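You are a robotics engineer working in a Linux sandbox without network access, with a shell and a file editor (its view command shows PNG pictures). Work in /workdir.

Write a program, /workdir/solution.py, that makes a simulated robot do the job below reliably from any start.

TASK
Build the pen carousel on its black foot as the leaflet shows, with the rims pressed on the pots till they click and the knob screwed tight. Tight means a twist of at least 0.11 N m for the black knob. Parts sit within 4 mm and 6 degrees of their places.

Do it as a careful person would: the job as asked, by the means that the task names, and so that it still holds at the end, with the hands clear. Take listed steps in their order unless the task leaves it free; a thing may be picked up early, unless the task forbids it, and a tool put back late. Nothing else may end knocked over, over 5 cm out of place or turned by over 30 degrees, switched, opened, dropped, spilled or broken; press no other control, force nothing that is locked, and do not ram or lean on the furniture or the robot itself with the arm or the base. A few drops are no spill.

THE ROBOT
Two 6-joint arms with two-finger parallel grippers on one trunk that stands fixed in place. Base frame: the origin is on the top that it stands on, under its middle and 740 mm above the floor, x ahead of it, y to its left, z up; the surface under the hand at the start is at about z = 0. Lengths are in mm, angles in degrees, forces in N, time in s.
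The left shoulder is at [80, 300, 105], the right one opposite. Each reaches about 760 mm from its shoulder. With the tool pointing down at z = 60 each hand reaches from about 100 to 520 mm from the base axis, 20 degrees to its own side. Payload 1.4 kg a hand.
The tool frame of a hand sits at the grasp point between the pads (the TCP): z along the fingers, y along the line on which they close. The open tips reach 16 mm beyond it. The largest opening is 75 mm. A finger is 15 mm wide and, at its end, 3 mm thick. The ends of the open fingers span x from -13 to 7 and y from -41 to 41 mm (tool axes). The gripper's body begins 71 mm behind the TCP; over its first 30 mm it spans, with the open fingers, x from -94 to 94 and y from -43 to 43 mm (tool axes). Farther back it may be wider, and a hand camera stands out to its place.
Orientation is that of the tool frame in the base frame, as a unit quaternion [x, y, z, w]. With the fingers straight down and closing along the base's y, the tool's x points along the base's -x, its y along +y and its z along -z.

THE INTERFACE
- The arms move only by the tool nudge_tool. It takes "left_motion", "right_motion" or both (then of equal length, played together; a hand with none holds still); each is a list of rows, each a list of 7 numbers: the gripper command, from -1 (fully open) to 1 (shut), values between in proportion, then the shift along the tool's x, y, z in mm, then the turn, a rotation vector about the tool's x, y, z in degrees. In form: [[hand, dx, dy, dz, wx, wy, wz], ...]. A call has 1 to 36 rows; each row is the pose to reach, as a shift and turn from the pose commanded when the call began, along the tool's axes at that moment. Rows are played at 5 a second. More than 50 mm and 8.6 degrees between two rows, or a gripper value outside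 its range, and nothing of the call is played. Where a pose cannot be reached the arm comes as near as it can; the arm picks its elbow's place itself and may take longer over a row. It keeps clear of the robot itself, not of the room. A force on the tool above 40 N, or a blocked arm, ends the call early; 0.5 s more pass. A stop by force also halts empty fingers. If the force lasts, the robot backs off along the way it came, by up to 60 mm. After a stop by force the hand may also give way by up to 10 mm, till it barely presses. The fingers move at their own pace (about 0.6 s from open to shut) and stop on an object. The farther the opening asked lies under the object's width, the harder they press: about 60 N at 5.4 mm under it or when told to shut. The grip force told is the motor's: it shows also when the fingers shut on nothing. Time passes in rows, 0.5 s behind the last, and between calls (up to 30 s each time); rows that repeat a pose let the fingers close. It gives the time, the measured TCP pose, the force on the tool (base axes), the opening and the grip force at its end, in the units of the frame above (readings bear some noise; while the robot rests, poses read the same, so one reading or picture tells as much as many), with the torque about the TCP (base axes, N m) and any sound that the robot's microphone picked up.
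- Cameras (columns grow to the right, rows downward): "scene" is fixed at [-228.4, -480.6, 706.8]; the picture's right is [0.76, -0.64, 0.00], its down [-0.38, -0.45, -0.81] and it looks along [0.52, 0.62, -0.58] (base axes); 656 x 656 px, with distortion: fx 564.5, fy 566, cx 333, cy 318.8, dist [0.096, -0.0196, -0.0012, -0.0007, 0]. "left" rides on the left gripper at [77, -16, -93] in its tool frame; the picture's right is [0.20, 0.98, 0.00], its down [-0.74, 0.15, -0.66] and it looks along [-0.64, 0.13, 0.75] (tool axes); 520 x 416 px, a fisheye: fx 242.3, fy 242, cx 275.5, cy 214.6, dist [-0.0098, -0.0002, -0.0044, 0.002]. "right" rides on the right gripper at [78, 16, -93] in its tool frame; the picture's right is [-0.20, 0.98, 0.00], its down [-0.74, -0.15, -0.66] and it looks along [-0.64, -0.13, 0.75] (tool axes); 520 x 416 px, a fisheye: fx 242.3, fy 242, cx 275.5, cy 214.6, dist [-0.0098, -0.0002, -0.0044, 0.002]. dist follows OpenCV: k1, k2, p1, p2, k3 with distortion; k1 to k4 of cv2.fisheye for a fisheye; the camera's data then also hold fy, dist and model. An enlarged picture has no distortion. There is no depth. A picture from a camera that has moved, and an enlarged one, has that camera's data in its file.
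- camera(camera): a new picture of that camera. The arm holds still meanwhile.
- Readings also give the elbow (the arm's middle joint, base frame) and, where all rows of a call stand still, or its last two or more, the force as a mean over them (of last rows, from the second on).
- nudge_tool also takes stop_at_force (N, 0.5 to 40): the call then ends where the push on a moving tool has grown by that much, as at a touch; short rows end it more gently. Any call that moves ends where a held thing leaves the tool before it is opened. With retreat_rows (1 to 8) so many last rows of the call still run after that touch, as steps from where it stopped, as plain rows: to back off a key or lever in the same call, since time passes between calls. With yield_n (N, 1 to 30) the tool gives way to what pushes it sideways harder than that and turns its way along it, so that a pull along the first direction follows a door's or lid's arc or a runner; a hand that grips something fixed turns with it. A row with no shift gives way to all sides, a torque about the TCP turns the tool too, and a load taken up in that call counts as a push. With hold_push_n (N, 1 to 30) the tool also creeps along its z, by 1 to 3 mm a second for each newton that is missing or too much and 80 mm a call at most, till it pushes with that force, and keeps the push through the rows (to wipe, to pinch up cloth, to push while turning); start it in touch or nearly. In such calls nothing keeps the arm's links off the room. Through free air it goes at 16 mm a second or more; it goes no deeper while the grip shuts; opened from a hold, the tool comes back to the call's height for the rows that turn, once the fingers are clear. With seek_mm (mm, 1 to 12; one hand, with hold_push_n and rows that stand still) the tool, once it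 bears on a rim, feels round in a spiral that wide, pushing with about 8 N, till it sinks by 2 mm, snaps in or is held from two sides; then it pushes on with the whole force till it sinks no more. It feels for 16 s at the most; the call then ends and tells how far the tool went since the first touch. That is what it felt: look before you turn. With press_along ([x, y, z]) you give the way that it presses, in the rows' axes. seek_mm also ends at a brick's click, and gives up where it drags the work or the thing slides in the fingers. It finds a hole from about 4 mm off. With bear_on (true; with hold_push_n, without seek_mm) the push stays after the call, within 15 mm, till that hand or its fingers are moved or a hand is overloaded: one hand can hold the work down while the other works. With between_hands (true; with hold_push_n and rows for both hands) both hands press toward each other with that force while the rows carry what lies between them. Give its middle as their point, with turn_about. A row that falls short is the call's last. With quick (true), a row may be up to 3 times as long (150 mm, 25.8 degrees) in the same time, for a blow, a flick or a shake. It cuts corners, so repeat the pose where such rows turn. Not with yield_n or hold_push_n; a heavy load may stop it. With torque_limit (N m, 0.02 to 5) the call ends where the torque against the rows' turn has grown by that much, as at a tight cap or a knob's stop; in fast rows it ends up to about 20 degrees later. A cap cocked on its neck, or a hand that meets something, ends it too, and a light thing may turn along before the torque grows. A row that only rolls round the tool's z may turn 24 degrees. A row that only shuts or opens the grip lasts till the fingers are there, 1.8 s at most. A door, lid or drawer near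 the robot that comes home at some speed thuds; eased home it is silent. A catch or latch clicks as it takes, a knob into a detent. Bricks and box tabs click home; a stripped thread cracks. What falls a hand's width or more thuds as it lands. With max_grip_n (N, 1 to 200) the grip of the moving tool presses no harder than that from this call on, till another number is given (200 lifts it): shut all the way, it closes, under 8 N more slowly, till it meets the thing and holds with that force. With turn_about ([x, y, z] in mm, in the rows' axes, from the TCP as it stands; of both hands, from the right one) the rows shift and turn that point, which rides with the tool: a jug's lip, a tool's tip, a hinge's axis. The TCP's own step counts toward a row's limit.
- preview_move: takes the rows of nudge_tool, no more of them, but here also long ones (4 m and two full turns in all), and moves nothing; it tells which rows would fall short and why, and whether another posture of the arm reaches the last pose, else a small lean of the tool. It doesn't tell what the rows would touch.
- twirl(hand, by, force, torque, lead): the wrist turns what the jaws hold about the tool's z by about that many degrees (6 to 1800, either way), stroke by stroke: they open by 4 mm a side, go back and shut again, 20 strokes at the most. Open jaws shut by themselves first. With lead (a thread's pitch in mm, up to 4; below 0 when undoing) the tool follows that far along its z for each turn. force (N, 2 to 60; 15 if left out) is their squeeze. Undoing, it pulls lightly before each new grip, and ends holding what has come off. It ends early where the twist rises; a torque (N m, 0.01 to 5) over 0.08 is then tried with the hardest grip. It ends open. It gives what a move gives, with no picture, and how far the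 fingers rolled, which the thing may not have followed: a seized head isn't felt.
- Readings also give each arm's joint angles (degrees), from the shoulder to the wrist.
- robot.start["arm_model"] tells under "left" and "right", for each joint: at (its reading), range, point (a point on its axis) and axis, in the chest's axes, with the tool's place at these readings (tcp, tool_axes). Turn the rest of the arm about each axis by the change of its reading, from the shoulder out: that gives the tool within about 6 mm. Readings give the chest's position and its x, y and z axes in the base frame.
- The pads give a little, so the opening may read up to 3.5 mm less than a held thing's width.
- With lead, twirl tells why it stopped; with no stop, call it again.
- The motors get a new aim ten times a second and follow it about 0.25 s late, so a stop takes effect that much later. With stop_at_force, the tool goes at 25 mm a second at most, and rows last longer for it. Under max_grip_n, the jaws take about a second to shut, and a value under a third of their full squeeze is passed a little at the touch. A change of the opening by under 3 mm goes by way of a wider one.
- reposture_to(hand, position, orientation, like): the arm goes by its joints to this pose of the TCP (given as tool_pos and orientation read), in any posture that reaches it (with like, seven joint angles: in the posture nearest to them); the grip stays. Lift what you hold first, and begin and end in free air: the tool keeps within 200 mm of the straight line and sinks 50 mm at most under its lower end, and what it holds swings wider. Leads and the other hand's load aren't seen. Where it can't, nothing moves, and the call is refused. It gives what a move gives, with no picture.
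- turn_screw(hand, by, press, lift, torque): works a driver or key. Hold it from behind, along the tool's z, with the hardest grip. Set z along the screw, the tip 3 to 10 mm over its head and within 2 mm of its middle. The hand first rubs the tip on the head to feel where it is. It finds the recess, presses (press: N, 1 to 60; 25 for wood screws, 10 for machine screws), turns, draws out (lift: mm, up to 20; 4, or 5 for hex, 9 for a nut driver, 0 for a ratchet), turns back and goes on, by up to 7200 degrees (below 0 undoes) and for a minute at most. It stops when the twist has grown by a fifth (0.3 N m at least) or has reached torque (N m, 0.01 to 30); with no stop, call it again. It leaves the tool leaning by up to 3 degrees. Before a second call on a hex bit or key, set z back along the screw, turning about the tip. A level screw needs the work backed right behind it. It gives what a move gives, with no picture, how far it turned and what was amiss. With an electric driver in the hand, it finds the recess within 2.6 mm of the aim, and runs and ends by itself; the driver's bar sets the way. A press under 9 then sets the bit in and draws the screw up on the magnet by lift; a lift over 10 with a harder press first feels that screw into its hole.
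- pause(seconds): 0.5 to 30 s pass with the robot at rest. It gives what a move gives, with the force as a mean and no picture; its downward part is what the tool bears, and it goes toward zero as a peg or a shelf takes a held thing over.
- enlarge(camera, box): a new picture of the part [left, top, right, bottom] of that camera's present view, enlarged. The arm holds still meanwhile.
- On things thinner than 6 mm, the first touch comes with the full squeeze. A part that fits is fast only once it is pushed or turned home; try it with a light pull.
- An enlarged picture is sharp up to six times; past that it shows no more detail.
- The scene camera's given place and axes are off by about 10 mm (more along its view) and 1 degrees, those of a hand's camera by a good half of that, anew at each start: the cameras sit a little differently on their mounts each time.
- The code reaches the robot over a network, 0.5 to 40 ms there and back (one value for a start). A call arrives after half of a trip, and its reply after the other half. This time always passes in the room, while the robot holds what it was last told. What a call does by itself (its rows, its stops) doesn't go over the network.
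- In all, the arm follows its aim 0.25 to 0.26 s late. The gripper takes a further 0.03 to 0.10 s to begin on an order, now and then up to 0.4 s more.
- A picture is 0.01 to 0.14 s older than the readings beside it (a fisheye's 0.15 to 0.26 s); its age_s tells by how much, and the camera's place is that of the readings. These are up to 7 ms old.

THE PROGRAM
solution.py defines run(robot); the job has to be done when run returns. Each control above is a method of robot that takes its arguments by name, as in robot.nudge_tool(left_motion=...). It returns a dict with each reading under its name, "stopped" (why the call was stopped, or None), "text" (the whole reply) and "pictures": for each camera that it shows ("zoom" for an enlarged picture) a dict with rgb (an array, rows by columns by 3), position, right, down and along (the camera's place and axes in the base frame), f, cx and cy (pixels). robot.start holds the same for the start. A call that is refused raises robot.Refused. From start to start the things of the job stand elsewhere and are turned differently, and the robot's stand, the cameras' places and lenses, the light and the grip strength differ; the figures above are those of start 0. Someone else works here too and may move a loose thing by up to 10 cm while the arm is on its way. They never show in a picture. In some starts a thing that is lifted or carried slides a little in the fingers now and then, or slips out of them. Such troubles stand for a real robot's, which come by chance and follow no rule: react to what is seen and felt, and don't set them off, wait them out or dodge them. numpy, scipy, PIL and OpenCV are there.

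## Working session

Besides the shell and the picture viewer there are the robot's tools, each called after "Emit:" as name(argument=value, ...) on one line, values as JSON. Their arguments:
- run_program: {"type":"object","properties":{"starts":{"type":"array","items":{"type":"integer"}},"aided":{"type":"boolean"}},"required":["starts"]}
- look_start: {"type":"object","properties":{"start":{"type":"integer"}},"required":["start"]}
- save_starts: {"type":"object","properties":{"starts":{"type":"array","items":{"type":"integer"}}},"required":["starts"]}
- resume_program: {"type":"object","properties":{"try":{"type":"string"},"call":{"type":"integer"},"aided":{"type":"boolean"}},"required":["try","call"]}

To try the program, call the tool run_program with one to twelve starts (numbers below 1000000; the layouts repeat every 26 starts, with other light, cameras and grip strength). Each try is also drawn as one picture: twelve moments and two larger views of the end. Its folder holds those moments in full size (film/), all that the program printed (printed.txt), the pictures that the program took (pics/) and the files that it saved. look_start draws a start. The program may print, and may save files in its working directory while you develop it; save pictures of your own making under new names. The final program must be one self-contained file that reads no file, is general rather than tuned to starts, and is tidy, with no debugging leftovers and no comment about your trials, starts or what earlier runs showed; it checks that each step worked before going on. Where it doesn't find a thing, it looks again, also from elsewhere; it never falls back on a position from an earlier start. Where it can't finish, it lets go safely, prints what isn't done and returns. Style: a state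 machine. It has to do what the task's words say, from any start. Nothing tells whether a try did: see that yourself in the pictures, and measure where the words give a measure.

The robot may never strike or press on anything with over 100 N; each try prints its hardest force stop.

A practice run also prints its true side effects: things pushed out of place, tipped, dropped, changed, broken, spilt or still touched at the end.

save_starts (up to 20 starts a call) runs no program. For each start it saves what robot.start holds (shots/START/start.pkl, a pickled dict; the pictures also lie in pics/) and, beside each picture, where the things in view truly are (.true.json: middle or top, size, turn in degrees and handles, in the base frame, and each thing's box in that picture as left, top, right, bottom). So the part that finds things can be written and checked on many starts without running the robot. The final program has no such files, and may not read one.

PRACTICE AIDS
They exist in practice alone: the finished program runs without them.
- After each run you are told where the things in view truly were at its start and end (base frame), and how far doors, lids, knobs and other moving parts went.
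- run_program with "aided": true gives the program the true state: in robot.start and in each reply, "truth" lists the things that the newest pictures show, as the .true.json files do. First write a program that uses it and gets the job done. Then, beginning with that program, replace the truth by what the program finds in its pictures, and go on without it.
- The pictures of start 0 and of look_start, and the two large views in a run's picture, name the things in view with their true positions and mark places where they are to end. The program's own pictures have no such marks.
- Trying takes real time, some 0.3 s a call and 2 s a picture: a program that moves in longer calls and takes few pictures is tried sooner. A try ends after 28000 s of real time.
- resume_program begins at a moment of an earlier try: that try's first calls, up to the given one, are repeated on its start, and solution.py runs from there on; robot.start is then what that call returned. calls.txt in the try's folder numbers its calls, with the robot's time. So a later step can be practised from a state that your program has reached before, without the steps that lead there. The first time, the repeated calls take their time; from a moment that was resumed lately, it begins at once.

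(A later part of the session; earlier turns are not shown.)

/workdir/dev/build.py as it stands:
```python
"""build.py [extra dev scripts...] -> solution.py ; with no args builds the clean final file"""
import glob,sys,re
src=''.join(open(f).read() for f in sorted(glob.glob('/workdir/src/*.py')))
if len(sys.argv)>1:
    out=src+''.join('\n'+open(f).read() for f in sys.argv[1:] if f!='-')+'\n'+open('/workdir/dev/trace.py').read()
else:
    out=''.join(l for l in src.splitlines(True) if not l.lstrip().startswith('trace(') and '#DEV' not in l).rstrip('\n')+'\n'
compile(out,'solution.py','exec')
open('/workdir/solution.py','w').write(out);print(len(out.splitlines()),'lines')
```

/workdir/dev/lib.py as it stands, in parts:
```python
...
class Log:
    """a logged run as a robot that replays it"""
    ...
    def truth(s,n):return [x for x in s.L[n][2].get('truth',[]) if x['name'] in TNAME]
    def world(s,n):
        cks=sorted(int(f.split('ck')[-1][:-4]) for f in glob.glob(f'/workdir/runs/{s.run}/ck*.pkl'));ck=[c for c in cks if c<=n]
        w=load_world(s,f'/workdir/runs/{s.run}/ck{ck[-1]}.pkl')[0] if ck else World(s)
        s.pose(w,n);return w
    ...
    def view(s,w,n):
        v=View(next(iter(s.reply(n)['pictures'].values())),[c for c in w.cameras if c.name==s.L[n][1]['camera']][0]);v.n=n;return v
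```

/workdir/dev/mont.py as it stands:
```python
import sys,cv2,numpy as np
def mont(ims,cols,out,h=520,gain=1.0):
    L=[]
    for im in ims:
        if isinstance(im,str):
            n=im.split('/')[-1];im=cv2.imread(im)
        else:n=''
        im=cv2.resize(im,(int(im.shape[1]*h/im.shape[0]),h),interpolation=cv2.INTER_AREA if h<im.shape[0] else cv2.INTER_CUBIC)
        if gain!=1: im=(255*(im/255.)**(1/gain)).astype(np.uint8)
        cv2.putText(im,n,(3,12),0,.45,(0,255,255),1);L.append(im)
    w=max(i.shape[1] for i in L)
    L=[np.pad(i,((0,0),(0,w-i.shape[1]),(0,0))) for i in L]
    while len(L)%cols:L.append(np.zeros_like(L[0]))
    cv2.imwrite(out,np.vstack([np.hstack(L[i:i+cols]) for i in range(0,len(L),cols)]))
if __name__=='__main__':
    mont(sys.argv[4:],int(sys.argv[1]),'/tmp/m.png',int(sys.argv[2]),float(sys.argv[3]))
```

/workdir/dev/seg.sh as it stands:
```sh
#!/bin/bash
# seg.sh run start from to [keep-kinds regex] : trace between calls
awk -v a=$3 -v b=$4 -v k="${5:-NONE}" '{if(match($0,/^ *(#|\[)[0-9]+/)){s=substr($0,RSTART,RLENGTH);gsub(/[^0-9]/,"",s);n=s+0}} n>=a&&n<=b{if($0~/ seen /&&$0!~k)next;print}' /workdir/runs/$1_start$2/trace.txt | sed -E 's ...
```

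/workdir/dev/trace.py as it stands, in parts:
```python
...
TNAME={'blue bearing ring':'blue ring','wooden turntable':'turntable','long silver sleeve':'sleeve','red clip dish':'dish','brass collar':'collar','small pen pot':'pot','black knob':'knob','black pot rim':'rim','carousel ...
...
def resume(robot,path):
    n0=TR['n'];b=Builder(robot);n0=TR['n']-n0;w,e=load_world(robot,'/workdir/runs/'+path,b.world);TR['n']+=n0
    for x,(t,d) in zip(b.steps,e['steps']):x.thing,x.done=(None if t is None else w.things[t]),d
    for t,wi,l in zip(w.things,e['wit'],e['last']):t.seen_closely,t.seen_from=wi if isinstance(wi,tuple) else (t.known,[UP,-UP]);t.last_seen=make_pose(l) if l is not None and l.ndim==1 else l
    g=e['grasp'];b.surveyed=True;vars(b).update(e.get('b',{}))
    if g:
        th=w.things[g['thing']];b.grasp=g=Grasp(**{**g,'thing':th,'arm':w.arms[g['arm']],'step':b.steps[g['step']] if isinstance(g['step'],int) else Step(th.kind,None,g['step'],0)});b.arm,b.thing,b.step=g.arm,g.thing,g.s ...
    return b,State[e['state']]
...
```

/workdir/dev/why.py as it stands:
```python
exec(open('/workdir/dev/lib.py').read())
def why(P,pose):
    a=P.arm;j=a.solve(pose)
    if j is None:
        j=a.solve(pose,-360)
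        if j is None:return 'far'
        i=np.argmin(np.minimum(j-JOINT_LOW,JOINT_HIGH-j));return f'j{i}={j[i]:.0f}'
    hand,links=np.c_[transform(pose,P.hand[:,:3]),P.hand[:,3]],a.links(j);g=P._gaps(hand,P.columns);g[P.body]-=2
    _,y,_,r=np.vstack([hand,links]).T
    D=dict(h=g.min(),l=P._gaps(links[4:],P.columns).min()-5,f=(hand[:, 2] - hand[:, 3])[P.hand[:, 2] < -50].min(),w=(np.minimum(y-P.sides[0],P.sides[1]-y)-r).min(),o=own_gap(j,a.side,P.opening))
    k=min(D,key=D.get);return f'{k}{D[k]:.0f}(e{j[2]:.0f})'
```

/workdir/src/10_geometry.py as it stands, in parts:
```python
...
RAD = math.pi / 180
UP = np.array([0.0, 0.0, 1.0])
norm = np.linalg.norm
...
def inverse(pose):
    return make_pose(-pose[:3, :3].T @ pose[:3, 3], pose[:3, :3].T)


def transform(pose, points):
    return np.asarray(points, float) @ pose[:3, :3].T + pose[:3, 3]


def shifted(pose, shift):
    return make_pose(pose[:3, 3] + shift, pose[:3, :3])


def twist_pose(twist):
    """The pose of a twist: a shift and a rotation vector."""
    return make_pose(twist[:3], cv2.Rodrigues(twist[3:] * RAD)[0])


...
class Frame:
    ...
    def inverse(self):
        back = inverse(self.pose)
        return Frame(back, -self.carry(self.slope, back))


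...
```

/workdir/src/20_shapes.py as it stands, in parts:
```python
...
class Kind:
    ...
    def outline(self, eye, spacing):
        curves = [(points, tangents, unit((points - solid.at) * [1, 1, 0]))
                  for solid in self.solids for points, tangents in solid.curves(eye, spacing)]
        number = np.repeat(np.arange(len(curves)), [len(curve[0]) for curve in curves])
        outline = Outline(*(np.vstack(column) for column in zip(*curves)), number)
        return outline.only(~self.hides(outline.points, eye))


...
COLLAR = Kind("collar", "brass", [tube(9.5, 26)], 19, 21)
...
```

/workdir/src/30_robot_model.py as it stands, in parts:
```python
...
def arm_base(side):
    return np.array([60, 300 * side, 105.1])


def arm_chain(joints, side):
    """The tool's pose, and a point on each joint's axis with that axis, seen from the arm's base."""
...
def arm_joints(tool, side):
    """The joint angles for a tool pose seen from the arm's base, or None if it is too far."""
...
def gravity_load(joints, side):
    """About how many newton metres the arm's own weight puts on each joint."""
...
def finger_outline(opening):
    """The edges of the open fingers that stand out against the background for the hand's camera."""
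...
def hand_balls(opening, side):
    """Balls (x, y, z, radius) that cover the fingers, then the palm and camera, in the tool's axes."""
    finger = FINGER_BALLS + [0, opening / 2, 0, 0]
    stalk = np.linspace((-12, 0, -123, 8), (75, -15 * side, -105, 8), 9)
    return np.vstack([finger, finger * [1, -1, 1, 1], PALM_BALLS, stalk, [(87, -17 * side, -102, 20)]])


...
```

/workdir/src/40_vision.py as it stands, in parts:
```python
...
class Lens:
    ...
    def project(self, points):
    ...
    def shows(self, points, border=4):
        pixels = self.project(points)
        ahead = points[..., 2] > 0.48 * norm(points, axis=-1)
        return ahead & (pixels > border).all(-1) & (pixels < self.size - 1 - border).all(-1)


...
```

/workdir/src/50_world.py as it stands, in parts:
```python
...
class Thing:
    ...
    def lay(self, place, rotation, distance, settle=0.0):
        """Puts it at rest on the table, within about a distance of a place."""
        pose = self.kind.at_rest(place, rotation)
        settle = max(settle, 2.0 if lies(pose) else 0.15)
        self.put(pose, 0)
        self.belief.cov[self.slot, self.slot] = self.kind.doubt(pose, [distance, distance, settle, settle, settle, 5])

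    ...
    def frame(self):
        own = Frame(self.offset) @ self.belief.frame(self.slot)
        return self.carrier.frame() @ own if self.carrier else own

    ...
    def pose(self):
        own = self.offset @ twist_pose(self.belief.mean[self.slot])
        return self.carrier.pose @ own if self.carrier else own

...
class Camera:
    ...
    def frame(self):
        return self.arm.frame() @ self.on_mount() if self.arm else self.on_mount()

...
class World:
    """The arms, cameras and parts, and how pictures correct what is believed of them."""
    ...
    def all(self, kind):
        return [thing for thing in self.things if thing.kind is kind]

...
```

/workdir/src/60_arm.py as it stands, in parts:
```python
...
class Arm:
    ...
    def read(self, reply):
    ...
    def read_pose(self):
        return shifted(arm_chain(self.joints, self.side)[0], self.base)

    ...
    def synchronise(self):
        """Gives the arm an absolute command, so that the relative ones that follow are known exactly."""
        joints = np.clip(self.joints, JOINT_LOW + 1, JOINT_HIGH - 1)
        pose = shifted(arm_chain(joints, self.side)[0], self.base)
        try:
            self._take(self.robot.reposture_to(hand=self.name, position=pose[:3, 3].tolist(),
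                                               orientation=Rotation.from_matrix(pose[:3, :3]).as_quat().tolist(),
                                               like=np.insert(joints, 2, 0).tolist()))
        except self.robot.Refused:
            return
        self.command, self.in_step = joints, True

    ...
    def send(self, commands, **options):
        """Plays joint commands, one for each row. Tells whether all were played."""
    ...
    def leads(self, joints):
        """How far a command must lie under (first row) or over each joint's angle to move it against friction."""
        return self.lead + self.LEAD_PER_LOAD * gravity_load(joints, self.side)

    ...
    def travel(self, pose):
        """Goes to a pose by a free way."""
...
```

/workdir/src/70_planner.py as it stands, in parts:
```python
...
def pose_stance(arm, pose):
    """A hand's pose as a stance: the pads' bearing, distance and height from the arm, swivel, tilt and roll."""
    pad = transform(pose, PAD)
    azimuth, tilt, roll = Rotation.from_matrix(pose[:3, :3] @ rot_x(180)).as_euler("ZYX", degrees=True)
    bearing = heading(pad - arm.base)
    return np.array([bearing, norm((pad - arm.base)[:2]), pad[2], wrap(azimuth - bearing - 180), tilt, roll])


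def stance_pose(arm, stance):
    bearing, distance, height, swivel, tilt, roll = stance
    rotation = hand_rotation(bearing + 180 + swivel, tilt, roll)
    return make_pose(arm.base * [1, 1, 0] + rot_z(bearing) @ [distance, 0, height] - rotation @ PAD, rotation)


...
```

View /tmp/m.png

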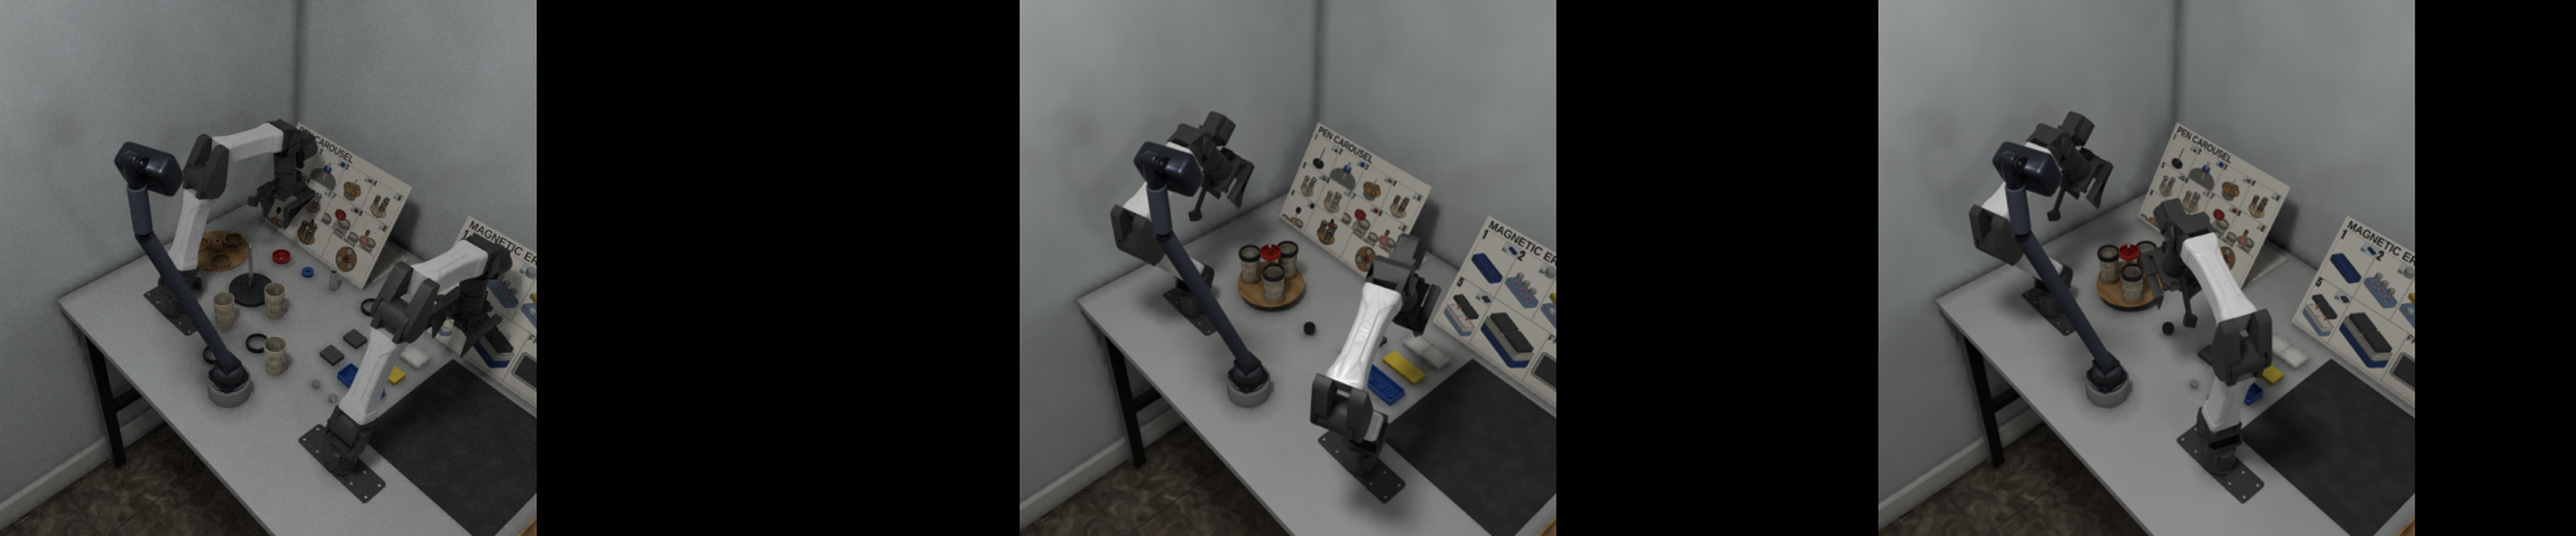

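Emit:
look_start(start=15)

```text
t: 0.0
left_tool_pos: [398.0, 294.2, 128.4]
left_orientation: [-0.004, 1.0, -0.005, -0.005]
left_contact_force: [0.6, -0.4, 0.2]
left_ft_torque: [0.0, -0.04, -0.01]
left_grip_width: 74.9
left_grasp_force: 0.1
left_joint angles: [0.5, 25.4, 0.0, 72.7, 82.5, 89.3, 1.1]
left_elbow: [192.8, 299.0, 343.2]
right_tool_pos: [397.4, -293.1, 120.9]
right_orientation: [0.004, 1.0, 0.008, -0.005]
right_contact_force: [-0.6, 0.4, 0.6]
right_ft_torque: [0.0, 0.01, 0.02]
right_grip_width: 74.9
right_grasp_force: 0.0
right_joint angles: [0.6, 25.2, 0.0, 74.8, 80.7, 89.1, 1.0]
right_elbow: [192.1, -299.0, 344.0]
chest position: [-0.1, -0.1, 105.0]
chest axes: [[1.0, 0.0, 0.0], [0.0, 1.0, 0.0], [0.0, 0.0, 1.0]]
pictures: runs/027_start15/pics/000_scene.png, runs/027_start15/pics/000_right.png, runs/027_start15/pics/000_left.png
```

```bash
cd /workdir && dev/seg.sh 026 62 87 107 "collar" 140; python3 dev/ov.py 026_start62 4 330 $(grep -E "^ +\[(9[0-9]|10[0-4])\].* collar" runs/026_start62/trace.txt | sed -E 's/^ +\[([0-9]+)\].*/\1/' | uniq | tail -8)
```

```text
#87 STATE PLAN
 #87 forecast collar inf False
 #87 PLAN collar [747.41 371.48] -> [294.92 352.83 0. ] left 53 180 210 0 None 7.3 14.5
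#87 STATE APPROACH
 #87 travel left [5.95 628.7 125. -5.95 53. -0. ] [8, 28, 27]
 [91] left collar seen 1.00 sup 0.84 col 1.58 sur 1.1 tw [0.1 0.3 -0.6 0.1 -0. 0. ] 
 #93 travel left [6.07 678.49 57.08 -6.07 53. -0. ] [9]
 [95] left collar seen 1.00 sup 0.79 col 1.57 sur 4.4 tw [0.1 0.6 -1. 0.1 0.1 0. ] 
 settle 0 [-3. -0.33 -14.47] 1.6
 settle 1 [-0.72 -1.69 5.74] 0.5
 #97 settled [-1.02 -0.59 6.11]
#97 STATE GRIP
 [99] left+ collar seen 1.00 sup 0.07 col 0.63 sur 0.1 tw [0.1 0.2 0.1 -0. -0. 0. ] MISS
 [100] left+ collar seen 1.00 sup 0.08 col 0.63 sur 0.1 tw [-0.1 0.3 0.1 -0. 0. 0. ] MISS
 [100] left+ collar seen 1.00 sup 0.07 col 0.63 sur 0.1 tw [-1. 0.2 0.1 -0. -0. -0. ] MISS
 [101] right+ collar seen 0.69 sup 0.36 col 0.60 sur 0.5 tw [0.9 2.6 0.3 0. -0. 0. ] MISS
 [101] right+ collar seen 0.69 sup 0.31 col 0.60 sur 0.4 tw [1.6 3.2 0.2 0. -0. 0. ] MISS
Setback: the collar isn't between the fingers
#101 STATE RECOVER
#103 STATE PLAN
 #107 found collar [748.43 373.38 12.57] 2 73
 [107] right+ collar seen 1.00 sup 0.52 col 0.91 sur 0.1 tw [0.2 0.1 -0. -0. -0.1 0. ] 
```

View /tmp/m.png

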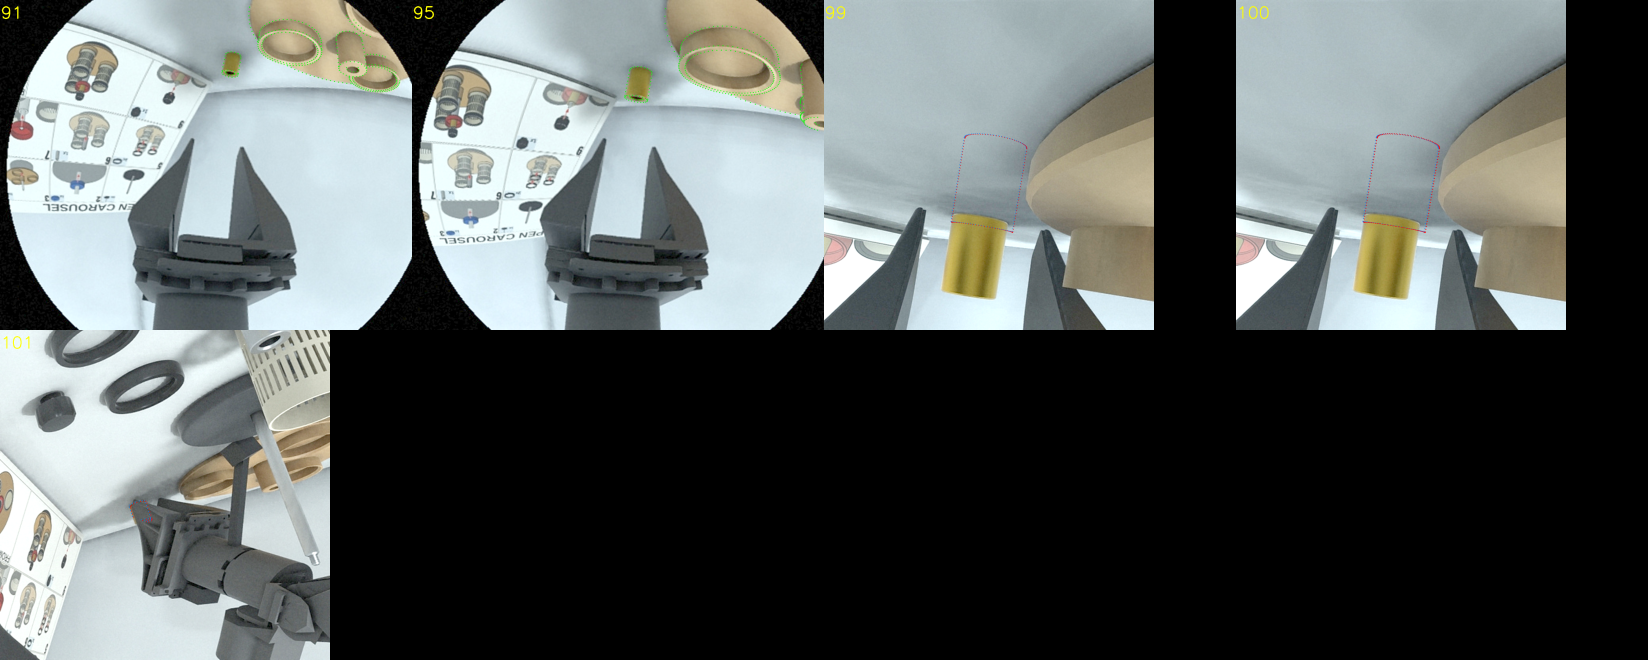

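```bash
cd /workdir && cat > /tmp/t.py <<'EOF'
exec(open('/workdir/dev/why.py').read())
L=Log('026_start62');w=L.world(87);a=w.arms[0]
for n in range(90,104):
    k,kw,r=L.L[n];L.pose(w,n)
    print(n,k,r['t'],np.delete(r['left_joint angles'],2),r['left_tool_pos'],r['left_contact_force'],r['left_ft_torque'],pose_stance(a,a.pose))
ims=[cv2.imdecode(L.D['pics'][n],1) for n in (99,101)]
mont(ims,2,'/tmp/m.png',700)
EOF
python3 /tmp/t.py; cat runs/027_start15/pics/*.true.json 2>/dev/null | grep -i -c collar; ls runs/027_start15/pics
```

```text
90 nudge_tool 144.0 [-6.4 46.1 53.4 31.4 85.  -2.2] [671.8, 355.4, 117.2] [-0.5, -0.4, -0.7] [-0.02, -0.01, 0.02] [  6.04 629.03 122.53  -5.87  52.9    0.17]
0
000_left.json
000_left.png
000_right.json
000_right.png
000_scene.json
000_scene.pngTraceback (most recent call last):
  File "/tmp/t.py", line 5, in <module>
    print(n,k,r['t'],np.delete(r['left_joint angles'],2),r['left_tool_pos'],r['left_contact_force'],r['left_ft_torque'],pose_stance(a,a.pose))
              ~^^^^^
KeyError: 't'
```

View /tmp/m.png

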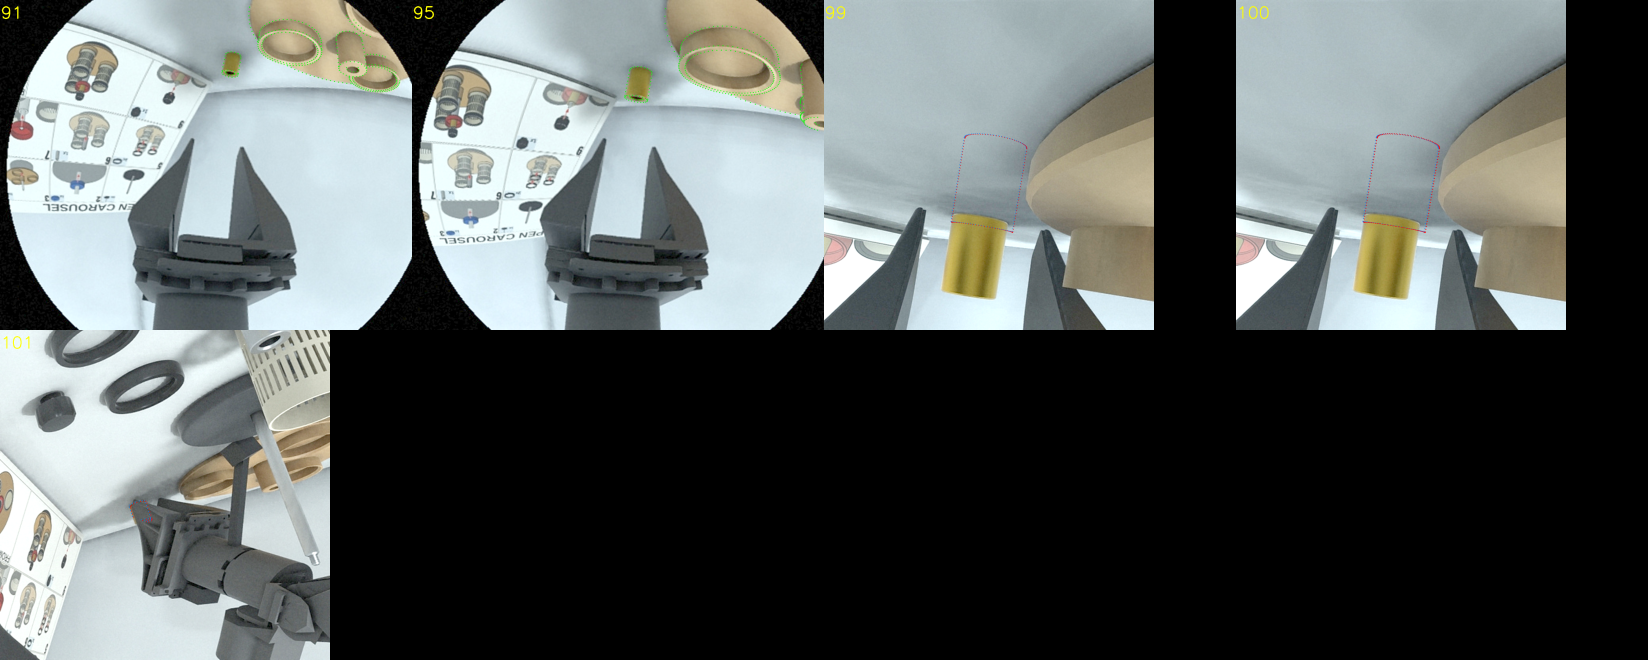

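```bash
cd /workdir && cat > /tmp/t.py <<'EOF'
exec(open('/workdir/dev/why.py').read())
L=Log('026_start62');w=L.world(87);a=w.arms[0]
cmd=arm_chain(a.command,1)[0]
for n in range(88,104):
    k,kw,r=L.L[n];L.pose(w,n)
    if 'left_motion' in kw:
        js=[arm_joints(cmd@twist_pose(np.array(row[1:])),1) for row in kw['left_motion']];cmd=arm_chain(js[-1],1)[0]
        if n>92:
          for j in js[-6:]:print('      cmd',j)
    if 't' in r:print(n,k,r['t'],np.delete(r['left_joint angles'],2),r['left_tool_pos'],r['left_contact_force'],pose_stance(a,a.pose))
    else:
        p=next(iter(r['pictures'].values()));print(n,k,kw['camera'],p['position'],p.get('age_s'),(a.read_pose()@a.camera.mount)[:3,3])
EOF
python3 /tmp/t.py
```

```text
88 nudge_tool 138.1 [ 13.3 -29.6 128.9  56.7 103.6  26.3] [261.9, 273.1, 119.0] [0.3, 0.1, 0.5] [ -6.42 215.83 116.97  21.54  30.85   0.72]
89 nudge_tool 141.0 [-4.8 14.1 67.4 67.5 91.1  2.4] [462.5, 335.3, 227.6] [0.8, 0.9, 1.1] [  6.13 417.82 228.63  -0.18  34.83  -0.16]
90 nudge_tool 144.0 [-6.4 46.1 53.4 31.4 85.  -2.2] [671.8, 355.4, 117.2] [-0.5, -0.4, -0.7] [  6.05 629.03 122.47  -5.88  52.89   0.16]
91 camera left [551.3 336.9 119.7] 0.243 [551.42 337.35 119.43]
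92 enlarge scene [ 311.8  489.3 1130. ] 0.108 [551.42 337.35 119.43]
93 enlarge right [  96.8 -268.5  289.4] 0.176 [551.42 337.35 119.43]
      cmd [-6.45 63.74 35.48 33.   85.12 -2.91]
      cmd [-6.45 66.94 31.13 34.14 85.12 -2.93]
      cmd [-6.45 67.83 29.89 34.49 85.12 -2.93]
      cmd [-6.45 67.83 29.89 34.49 85.12 -2.93]
      cmd [-6.45 67.83 29.89 34.49 85.12 -2.93]
      cmd [-6.48 65.74 31.19 33.37 85.09 -2.28]
94 nudge_tool 146.8 [-6.5 65.9 29.8 34.2 85.  -2.3] [723.5, 362.1, 60.4] [0.7, 0.1, 1.0] [  6.18 681.1   64.52  -6.23  53.69  -0.14]
95 camera left [602.9 344.2  61.2] 0.216 [603.12 344.05  60.74]
      cmd [-6.48 68.47 31.33 33.37 86.03 -2.28]
      cmd [-6.48 68.63 31.56 35.21 86.09 -2.28]
      cmd [-6.48 68.68 31.62 35.22 86.11 -2.28]
      cmd [-6.48 68.68 31.62 35.22 86.11 -2.28]
      cmd [-6.48 68.68 31.62 35.22 86.11 -2.28]
      cmd [-6.5  66.62 30.44 34.21 85.3  -2.22]
96 nudge_tool 148.9 [-6.5 67.4 30.1 34.3 85.5 -2.2] [720.8, 363.7, 40.8] [2.5, 0.7, 0.7] [  6.34 678.68  44.09  -5.89  51.72  -0.13]
      cmd [-6.5  64.94 31.48 34.21 84.58 -2.22]
      cmd [-6.5  64.54 31.74 34.21 84.4  -2.22]
      cmd [-6.5  64.42 31.81 34.21 84.35 -2.22]
      cmd [-6.5  64.42 31.81 34.21 84.35 -2.22]
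      cmd [-6.5  64.42 31.81 34.21 84.35 -2.22]
      cmd [-6.5  66.38 30.55 34.2  85.16 -2.22]
97 nudge_tool 150.6 [-6.5 67.5 29.9 34.4 84.9 -2.2] [721.3, 362.5, 41.2] [1.3, -0.5, 0.1] [  6.22 678.94  44.52  -5.75  51.84   0.44]
      cmd [-5.76 72.68 27.09 30.99 86.16 -2.22]
      cmd [-5.74 73.28 26.68 30.77 86.19 -2.22]
      cmd [-5.73 73.45 26.56 30.71 86.2  -2.22]
      cmd [-5.73 73.45 26.56 30.71 86.2  -2.22]
      cmd [-5.73 73.45 26.56 30.71 86.2  -2.22]
      cmd [-6.24 71.34 27.91 31.72 85.41 -2.16]
98 nudge_tool 153.1 [-6.2 69.3 31.7 29.2 85.5 -2.2] [730.9, 361.1, 22.2] [-4.0, -0.5, -0.2] [  6.03 688.36  25.74  -6.14  53.34  -0.45]
99 enlarge left [610.3 342.5  23.4] 0.234 [610.6  342.66  23.07]
100 enlarge left [609.2 342.4  21.7] 0.237 [610.6  342.66  23.07]
101 enlarge right [  96.8 -268.5  289.4] 0.182 [610.6  342.66  23.07]
      cmd [-6.24 71.34 27.91 31.72 85.41 -2.16]
      cmd [-6.24 71.34 27.91 31.72 85.41 -2.16]
      cmd [-6.24 71.34 27.91 31.72 85.41 -2.16]
102 nudge_tool 154.8 [-6.1 69.2 31.9 29.3 85.5 -2.2] [730.4, 360.8, 21.3] [-3.7, -0.1, -0.2] [  6.   687.7   24.83  -6.13  53.15  -0.44]
      cmd [-6.24 71.47 28.08 32.35 85.41 -2.16]
      cmd [-6.24 71.67 27.17 33.07 85.41 -2.16]
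      cmd [-6.24 71.72 26.91 33.28 85.41 -2.16]
      cmd [-6.24 71.72 26.91 33.28 85.41 -2.16]
      cmd [-6.24 71.72 26.91 33.28 85.41 -2.16]
      cmd [-6.2  69.62 28.27 32.27 85.63 -2.17]
103 nudge_tool 157.1 [-6.3 71.4 25.8 32.6 85.5 -2.2] [734.4, 362.7, 31.2] [2.1, -0.3, -0.3] [  6.14 691.78  34.88  -6.23  53.84  -0.56]
```

```bash
cd /workdir && cat > /tmp/t.py <<'EOF'
exec(open('/workdir/dev/why.py').read())
L=Log('026_start62');w=L.world(101);a=w.arms[0]
print('sag',w.belief.mean[a.sag_slot],'play',w.belief.mean[a.play_slot],'off',w.belief.mean[a.offset_slot],'lead',a.lead, a.leads(a.joints))
c=w.all(COLLAR)[0];c.lay(np.array([747.41,371.48,13]),np.eye(3),1)
ims=[]
for n in (95,99,101):
    L.pose(w,n);v=L.view(w,n);im=cv2.imdecode(L.D['pics'][n],1);im=(255*np.clip(im/np.percentile(im,97),0,1)**.6).astype(np.uint8);im=cv2.resize(im,None,fx=2,fy=2);B=inverse(v.camera.frame().pose)
    p=next(iter(L.L[n][2]['pictures'].values()));print(n,{k:x for k,x in p.items()},L.L[n][1])
    pts=[transform(a.pose,finger_outline(a.opening).points)]+[transform(t.pose,t.kind.outline(transform(inverse(t.pose),v.camera.frame().pose[:3,3]),1.5).points) for t in (c,w.turntable)]
    for P in pts:
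        Q=transform(B,P)
        for x in v.lens.project(Q[v.lens.shows(Q)]):cv2.circle(im,tuple((2*x).astype(int)),2,(0,255,0),-1)
    if n==101:
        for b in hand_balls(a.opening,1)[-15:]:
            q=transform(B@a.pose,b[:3]);cv2.circle(im,tuple((2*v.lens.project(q)).astype(int)),int(2*b[3]*v.lens.focal[0]/q[2]),(0,0,255),1)
    ims.append(im)
mont(ims[1:],2,'/tmp/m.png',750)
EOF
python3 /tmp/t.py
```

```text
sag [ 0.    0.11 -0.03 -0.16  0.11  0.  ] play [-0.08 -0.03 -0.02 -0.08 -0.07 -0.08] off [-0.59  0.66 -0.42 -3.1  -0.52 -2.24] lead [[-0.57 -1.2  -1.36 -1.13 -0.68 -0.62]
 [ 0.45 -0.16  1.35  0.88  0.9   0.69]] [[-0.57 -2.41 -1.36 -1.13 -0.68 -0.62]
 [ 0.45  1.79  1.35  0.88  0.9   0.69]]
95 {'position': array([602.9, 344.2,  61.2]), 'right': array([-0.15,  0.97, -0.18]), 'down': array([-0.04,  0.18,  0.98]), 'along': array([0.99, 0.15, 0.01]), 'f': 242.3, 'cx': 275.5, 'cy': 214.6, 'fy': 242.0, 'dist': array([-0.01, -0.  , -0.  ,  0.  ]), 'model': 'fisheye', 'age_s': 0.216} {'camera': 'left'}
99 {'position': array([610.3, 342.5,  23.4]), 'right': array([-0.15,  0.97, -0.18]), 'down': array([-0.03,  0.17,  0.98]), 'along': array([0.99, 0.16, 0.  ]), 'f': 752.0, 'cx': 254.1, 'cy': 454.6, 'age_s': 0.234} {'camera': 'left', 'box': [204, 88, 350, 234]}
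101 {'position': array([  96.8, -268.5,  289.4]), 'right': array([-0.12,  0.98,  0.13]), 'down': array([ 0.3 , -0.09,  0.95]), 'along': array([ 0.95,  0.16, -0.28]), 'f': 944.8, 'cx': -362.0, 'cy': 450.9, 'age_s': 0.182} {'camera': 'right', 'box': [364, 134, 450, 220]}
```

View /tmp/m.png

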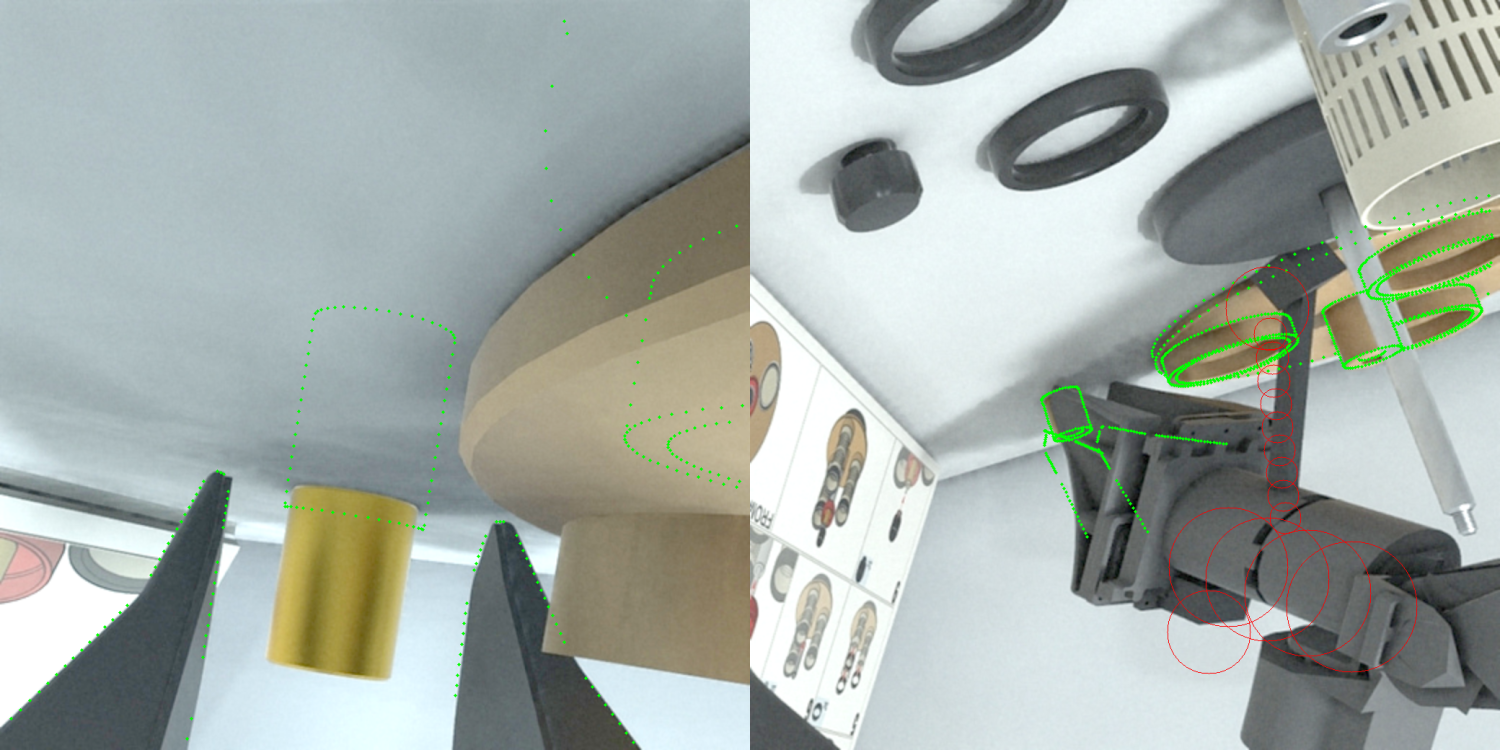

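```bash
cd /workdir && cat dev/errfit.py | head -60
```

```text
import sys;sys.path.insert(0,'/workdir/dev')
from vis0 import *
from scipy.optimize import least_squares
def frames(q,s):
    F=[];R=np.eye(3);p=np.array([60,300*s,105.1]);F.append((p,np.array([0,0,-s])))
    R=rz(-s*q[0]);p=p+R@[20,0,0];F.append((p,R[:,1]))
    p=p+R@ry(q[1])@[0,0,L1];F.append((p,R[:,1]));p=p+R@ry(q[1]+q[2]-A2)@[0,0,L2];F.append((p,R[:,1]))
    R=R@ry(q[1]+q[2]+q[3]);p=p+R@[0,0,L3];F.append((p,-s*R[:,0]))
    R=R@rx(-s*(q[4]-90));F.append((p,-s*R[:,2]));R=R@rz(-s*q[5])
    return F,p+R@TO,R
def grav(q,s):
    F,p,R=frames(q,s);M=[(1,1.3,(F[1][0]+F[2][0])/2),(2,.9,(F[2][0]+F[3][0])/2),(3,.45,F[4][0]),(4,.35,F[4][0]),(5,.7,F[4][0]+R@[5,0,80])]
    return np.array([sum(np.cross((c-F[j][0])/1000,[0,0,-9.8*m])@F[j][1] for l,m,c in M if l>=j) for j in range(6)])
if __name__=='__main__':
  for st in(6,32):
    O=pickle.load(open(f'/workdir/dev/loc{st}.pkl','rb'))
    for h,s in(('left',1),('right',-1)):
        D=[o for o in O if o['h']==h and o['ok']>.33 and o['tag']=='pose']
        for o in D:
            p,R=fk(o['q'],s);o['hp']=R.T@(o['p0']-p);o['hR']=R.T@o['R0'];o['g']=grav(o['q'],s);o['dir']=np.clip((o['qc']-o['q']+[0,.2,.3,0,0,0])/.4,-1,1)
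        qm=np.mean([o['q'] for o in D],0)
        def res(x,use,raw=False):
            x=x.reshape(-1,6)*np.array(use)[:,None];out=[]
            for o in D:
                p,R=fk(o['q']+x[0]+x[3]*o['g']+x[4]*o['dir']+x[5]*(o['q']-qm)/57+x[6]*np.tanh(o['g']*20),s);B=Ro.from_rotvec(x[2,3:],degrees=True).as_matrix();b=np.array([60,300*s,0]);p=B@(p-b)+b+x[2,:3]*4;R=B@R
                pc=p+R@(o['hp']+x[1,:3]*4);Rc=R@Ro.from_rotvec(x[1,3:],degrees=True).as_matrix()@o['hR']
                e=np.r_[pc-o['p'],Ro.from_matrix(Rc@o['R'].T).as_rotvec(degrees=True)]
                out.append(e if raw else np.linalg.solve(np.linalg.cholesky(np.linalg.inv(o['H'])*4+np.diag([.5,.5,.5,.1,.1,.1])**2),e))
            return np.array(out) if raw else np.r_[np.ravel(out),x.ravel()/2]
        print(st,h,len(D))
        for use in([1,1,0,0,0,0,0],[1,1,1,0,0,0,0],[1,1,0,1,0,0,0],[1,1,0,0,1,0,0],[1,1,0,0,0,1,0],[1,1,0,0,0,0,1],[1,1,0,1,1,0,1],[1,1,1,1,1,1,1]):
            r=least_squares(res,np.zeros(42),args=(use,),loss='soft_l1');print(use,round(r.cost),np.median(abs(res(r.x,use,1)),0)*1.5)
            if sum(use)==5:print(r.x.reshape(-1,6)[np.array(use)>0])
```

```bash
cd /workdir && cat > dev/errfit2.py <<'EOF'
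exec(open('/workdir/dev/lib.py').read())
from scipy.optimize import least_squares
def data(run):
    L=Log(run);w=World(L);a=w.arms[0];cmd=a.joints.copy();q=a.joints.copy();d=np.zeros(6);S={}
    for n,(k,kw,r) in enumerate(L.L):
        if isinstance(r,str):continue
        if k=='reposture_to' and kw['hand']=='left':cmd=np.delete(kw['like'],2)
        if 'left_motion' in kw:cmd=arm_joints(arm_chain(cmd,1)[0]@twist_pose(np.array(kw['left_motion'][-1][1:])),1)
        if 't' in r:
            a.read(r);d=np.where(abs(a.joints-q)>.2,np.sign(a.joints-q),d);q=a.joints.copy()
        else:S[n]=(q,cmd,d)
    D=[]
    for r in L.D['recs']:
        if r['cam']=='left' and r['found'] and not r['held'] and r['sup']>.7 and r['kind']!='foot':
            kind=[t.kind for t in w.things if t.kind.name==r['kind']][0];c=transform(r['pose'],UP*kind.height/2);wc=transform(r['campose'],c)
            T=[x['centre'] for x in L.truth(r['n']) if TNAME[x['name']]==r['kind'] and norm(x['centre']-wc)<25]
            if T:D.append((r['n'],c,np.array(T[0])))
    return a.camera.mount,S,D
for run in sys.argv[1:]:
    mount,S,D=data(run);ns=sorted({d[0] for d in D});ix=np.array([ns.index(d[0]) for d in D]);C=np.array([d[1] for d in D]);T=np.array([d[2] for d in D]);cnt=np.bincount(ix)[ix]
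    F=np.array([[np.ones(6),gravity_load(S[n][0],1)-[0,5,4,.6,0,0],(S[n][0]-[20,10,100,40,90,0])*RAD,S[n][2],S[n][1]-S[n][0]] for n in ns])
    def res(x,use,raw=False):
        x=x.reshape(-1,6);E=(F*(x[2:]*np.array(use)[:,None])).sum(1);B=shifted(twist_pose(x[0]*[4,4,4,1,1,1]),arm_base(1));M=mount@twist_pose(x[1]*[4,4,4,1,1,1])
        P=np.array([B@arm_chain(S[n][0]+e,1)[0]@M for n,e in zip(ns,E)])[ix]
        e=(P[:,:3,:3]@C[...,None])[...,0]+P[:,:3,3]-T
        return e if raw else np.r_[(e/np.sqrt(cnt)[:,None]/.5).ravel(),x.ravel()/2]
    print(run,len(ns),len(D),'std cmd-q',F[:,4].std(0))
    for use in([1,1,1,1,0],[1,1,1,0,1],[1,1,1,1,1]):
        r=least_squares(res,np.zeros(42),args=(use,),max_nfev=6);sd=np.sqrt(np.diag(np.linalg.inv(r.jac.T@r.jac))).reshape(-1,6);print(use,round(r.cost),res(r.x,use,1).std(0))
    print(np.c_[r.x.reshape(-1,6)[2:],sd[2:]])
EOF
python3 dev/errfit2.py 025_start4 025_start38 025_start26 025_start36
```

```text
025_start4 119 315 std cmd-q [0.12 0.24 0.34 0.28 0.16 0.15]
[1, 1, 1, 1, 0] 372 [0.85 0.69 0.74]
[1, 1, 1, 0, 1] 394 [0.84 0.74 0.76]
[1, 1, 1, 1, 1] 362 [0.84 0.68 0.74]
[[ 0.11  0.27  0.18 -0.04  0.02 -2.6   1.41  0.18  0.14  0.2   0.05  1.31]
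 [ 0.    0.13 -0.01  0.16 -1.28 -0.26  2.    0.05  0.05  0.11  1.74  2.  ]
 [ 0.13 -0.47  0.13  0.13 -0.25 -0.16  0.06  0.33  0.03  0.11  0.78  0.09]
 [-0.04 -0.02  0.03  0.02  0.01 -0.01  0.01  0.01  0.01  0.01  0.01  0.02]
 [ 0.03  0.07 -0.   -0.02  0.06  0.44  0.07  0.03  0.02  0.03  0.07  0.13]]
025_start38 115 313 std cmd-q [0.11 0.27 0.37 0.31 0.13 0.14]
[1, 1, 1, 1, 0] 236 [0.69 0.6  0.6 ]
[1, 1, 1, 0, 1] 245 [0.67 0.64 0.6 ]
[1, 1, 1, 1, 1] 231 [0.67 0.61 0.6 ]
[[ 0.01  0.35  0.11  1.04 -0.4   0.16  1.41  0.2   0.16  0.24  0.07  1.31]
 [ 0.    0.04  0.07  0.34  0.11  0.08  2.    0.05  0.06  0.15  1.76  2.  ]
 [-0.03  0.21  0.07 -0.18 -0.75  0.19  0.06  0.37  0.03  0.12  0.84  0.14]
 [-0.03 -0.02  0.   -0.01  0.01 -0.03  0.01  0.01  0.01  0.01  0.01  0.03]
 [ 0.15 -0.03 -0.01  0.    0.09 -0.22  0.07  0.03  0.03  0.03  0.1   0.16]]
025_start26 107 334 std cmd-q [0.24 0.19 0.24 0.23 0.23 0.24]
[1, 1, 1, 1, 0] 223 [0.67 0.59 0.53]
[1, 1, 1, 0, 1] 226 [0.67 0.61 0.54]
[1, 1, 1, 1, 1] 218 [0.66 0.59 0.54]
[[ 0.27  0.26  0.3  -1.44  1.89  0.69  1.41  0.17  0.19  0.28  0.05  1.32]
 [ 0.    0.03 -0.1   0.34  0.41  0.04  2.    0.09  0.07  0.13  1.71  2.  ]
 [ 0.03  0.23 -0.03 -0.49 -0.66 -0.02  0.05  0.73  0.05  0.18  0.8   0.08]
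 [-0.03 -0.   -0.   -0.02  0.01  0.01  0.01  0.02  0.01  0.01  0.01  0.03]
 [-0.09  0.05  0.05  0.08  0.02  0.12  0.06  0.06  0.03  0.04  0.06  0.09]]
025_start36 82 208 std cmd-q [0.14 0.27 0.51 0.44 0.16 0.15]
[1, 1, 1, 1, 0] 323 [0.89 0.69 0.77]
[1, 1, 1, 0, 1] 323 [0.89 0.71 0.78]
[1, 1, 1, 1, 1] 312 [0.87 0.67 0.79]
[[-0.08  1.44 -0.76 -2.82 -0.56 -0.89  1.41  0.19  0.14  0.17  0.06  1.32]
 [ 0.   -0.26  0.17 -0.23  1.6   0.02  2.    0.05  0.05  0.1   1.72  2.  ]
 [-0.09  1.97 -0.1  -0.43  0.06 -0.08  0.06  0.32  0.03  0.1   0.75  0.09]
 [-0.02  0.   -0.    0.01  0.04  0.02  0.01  0.01  0.01  0.01  0.01  0.03]
 [-0.14 -0.08 -0.01 -0.03  0.14 -0.14  0.08  0.04  0.03  0.03  0.1   0.16]]
```

```bash
cd /workdir && cat dev/x6.py; cat > dev/x8.py <<'EOF'
def run(robot):
    b,_=resume(robot,'026_start62/ck87.pkl');w=b.world;a=w.arms[0];a.asked_opening=35
    for dist in (560,680):
        a.travel(stance_pose(a,[6,dist,100,-6,53,0]));print('dist',dist,'load',gravity_load(a.joints,1),'leads',a.leads(a.joints).tolist())
        c0=a.command.copy()
        for j in (1,2):
            for d in (0,-.7,-1.4,-2.1,-2.8,-3.5,-2.8,-2.1,-1.4,-.7,0,.7,1.4,2.1,2.8,2.1,1.4,.7,0):
                c=c0.copy();c[j]+=d;a.send(np.linspace(a.command,c,5)[1:]);print('J',j,d,a.joints[1:4],(a.command-a.joints)[1:4],a.force)
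EOF
python3 dev/build.py dev/x8.py
```

```text
def run(robot):
    b,s=resume(robot,'021_start10/ck200.pkl')
    b.run(s)
2552 lines
```

Emit:
resume_program(try="026_start62", call=87, aided=true)

```text
start 62: the program ran to its end; ended at 194 s after 44 calls; force stops 0; side effects: none; picture: runs/028_start62/film.png
truly, at the start (base frame, mm): blue bearing ring middle [324.0, 382.0, 6.0], turned -121.0 degrees; wooden turntable middle [631.0, 446.0, 19.0], turned -138.0 degrees; long silver sleeve middle [683.0, 326.0, 31.0], turned 9.0 degrees; red clip dish middle [559.0, 185.0, 8.0], turned -138.0 degrees; brass collar middle [737.0, 363.0, 13.0], turned 130.0 degrees; small pen pot middle [394.0, 428.0, 43.0], turned 67.0 degrees; small pen pot middle [334.0, 261.0, 43.0], turned 46.0 degrees; small pen pot middle [400.0, 198.0, 43.0], turned 132.0 degrees; black knob middle [499.0, 80.0, 13.0], turned 127.0 degrees; black pot rim middle [216.0, 334.0, 6.0], turned 123.0 degrees; black pot rim middle [416.0, 60.0, 6.0], turned 47.0 degrees; black pot rim middle [481.0, 155.0, 6.0], turned -143.0 degrees; leaflet middle [343.0, -336.0, 133.0], turned -135.0 degrees; carousel foot middle [509.0, 297.0, 84.0], turned -135.0 degrees; white sole plate middle [322.0, -95.0, 9.0], turned -135.0 degrees; grey felt pad middle [296.0, 83.0, 7.0], turned -135.0 degrees
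truly, at the end (base frame, mm): blue bearing ring middle [324.0, 382.0, 6.0], turned -121.0 degrees; wooden turntable middle [631.0, 446.0, 19.0], turned -138.0 degrees; long silver sleeve middle [359.0, 125.0, 31.0], turned -52.0 degrees; red clip dish middle [261.0, 272.0, 8.0], turned -139.0 degrees; brass collar middle [737.0, 363.0, 13.0], turned 130.0 degrees; small pen pot middle [394.0, 428.0, 43.0], turned 67.0 degrees; small pen pot middle [334.0, 261.0, 43.0], turned 46.0 degrees; small pen pot middle [400.0, 198.0, 43.0], turned 132.0 degrees; black knob middle [499.0, 80.0, 13.0], turned 127.0 degrees; black pot rim middle [216.0, 334.0, 6.0], turned 123.0 degrees; black pot rim middle [416.0, 60.0, 6.0], turned 47.0 degrees; black pot rim middle [481.0, 155.0, 6.0], turned -143.0 degrees; carousel foot middle [509.0, 297.0, 84.0], turned -135.0 degrees; leaflet middle [343.0, -336.0, 133.0], turned -135.0 degrees; leaflet middle [756.0, 128.0, 133.0], turned -133.0 degrees; white sole plate middle [322.0, -95.0, 9.0], turned -135.0 degrees
    raise Setback(f"the {self.name} arm has no free way")
<run_path>.Setback: the left arm has no free way
real 32 cpu 4 calls 131 t 193.7
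```

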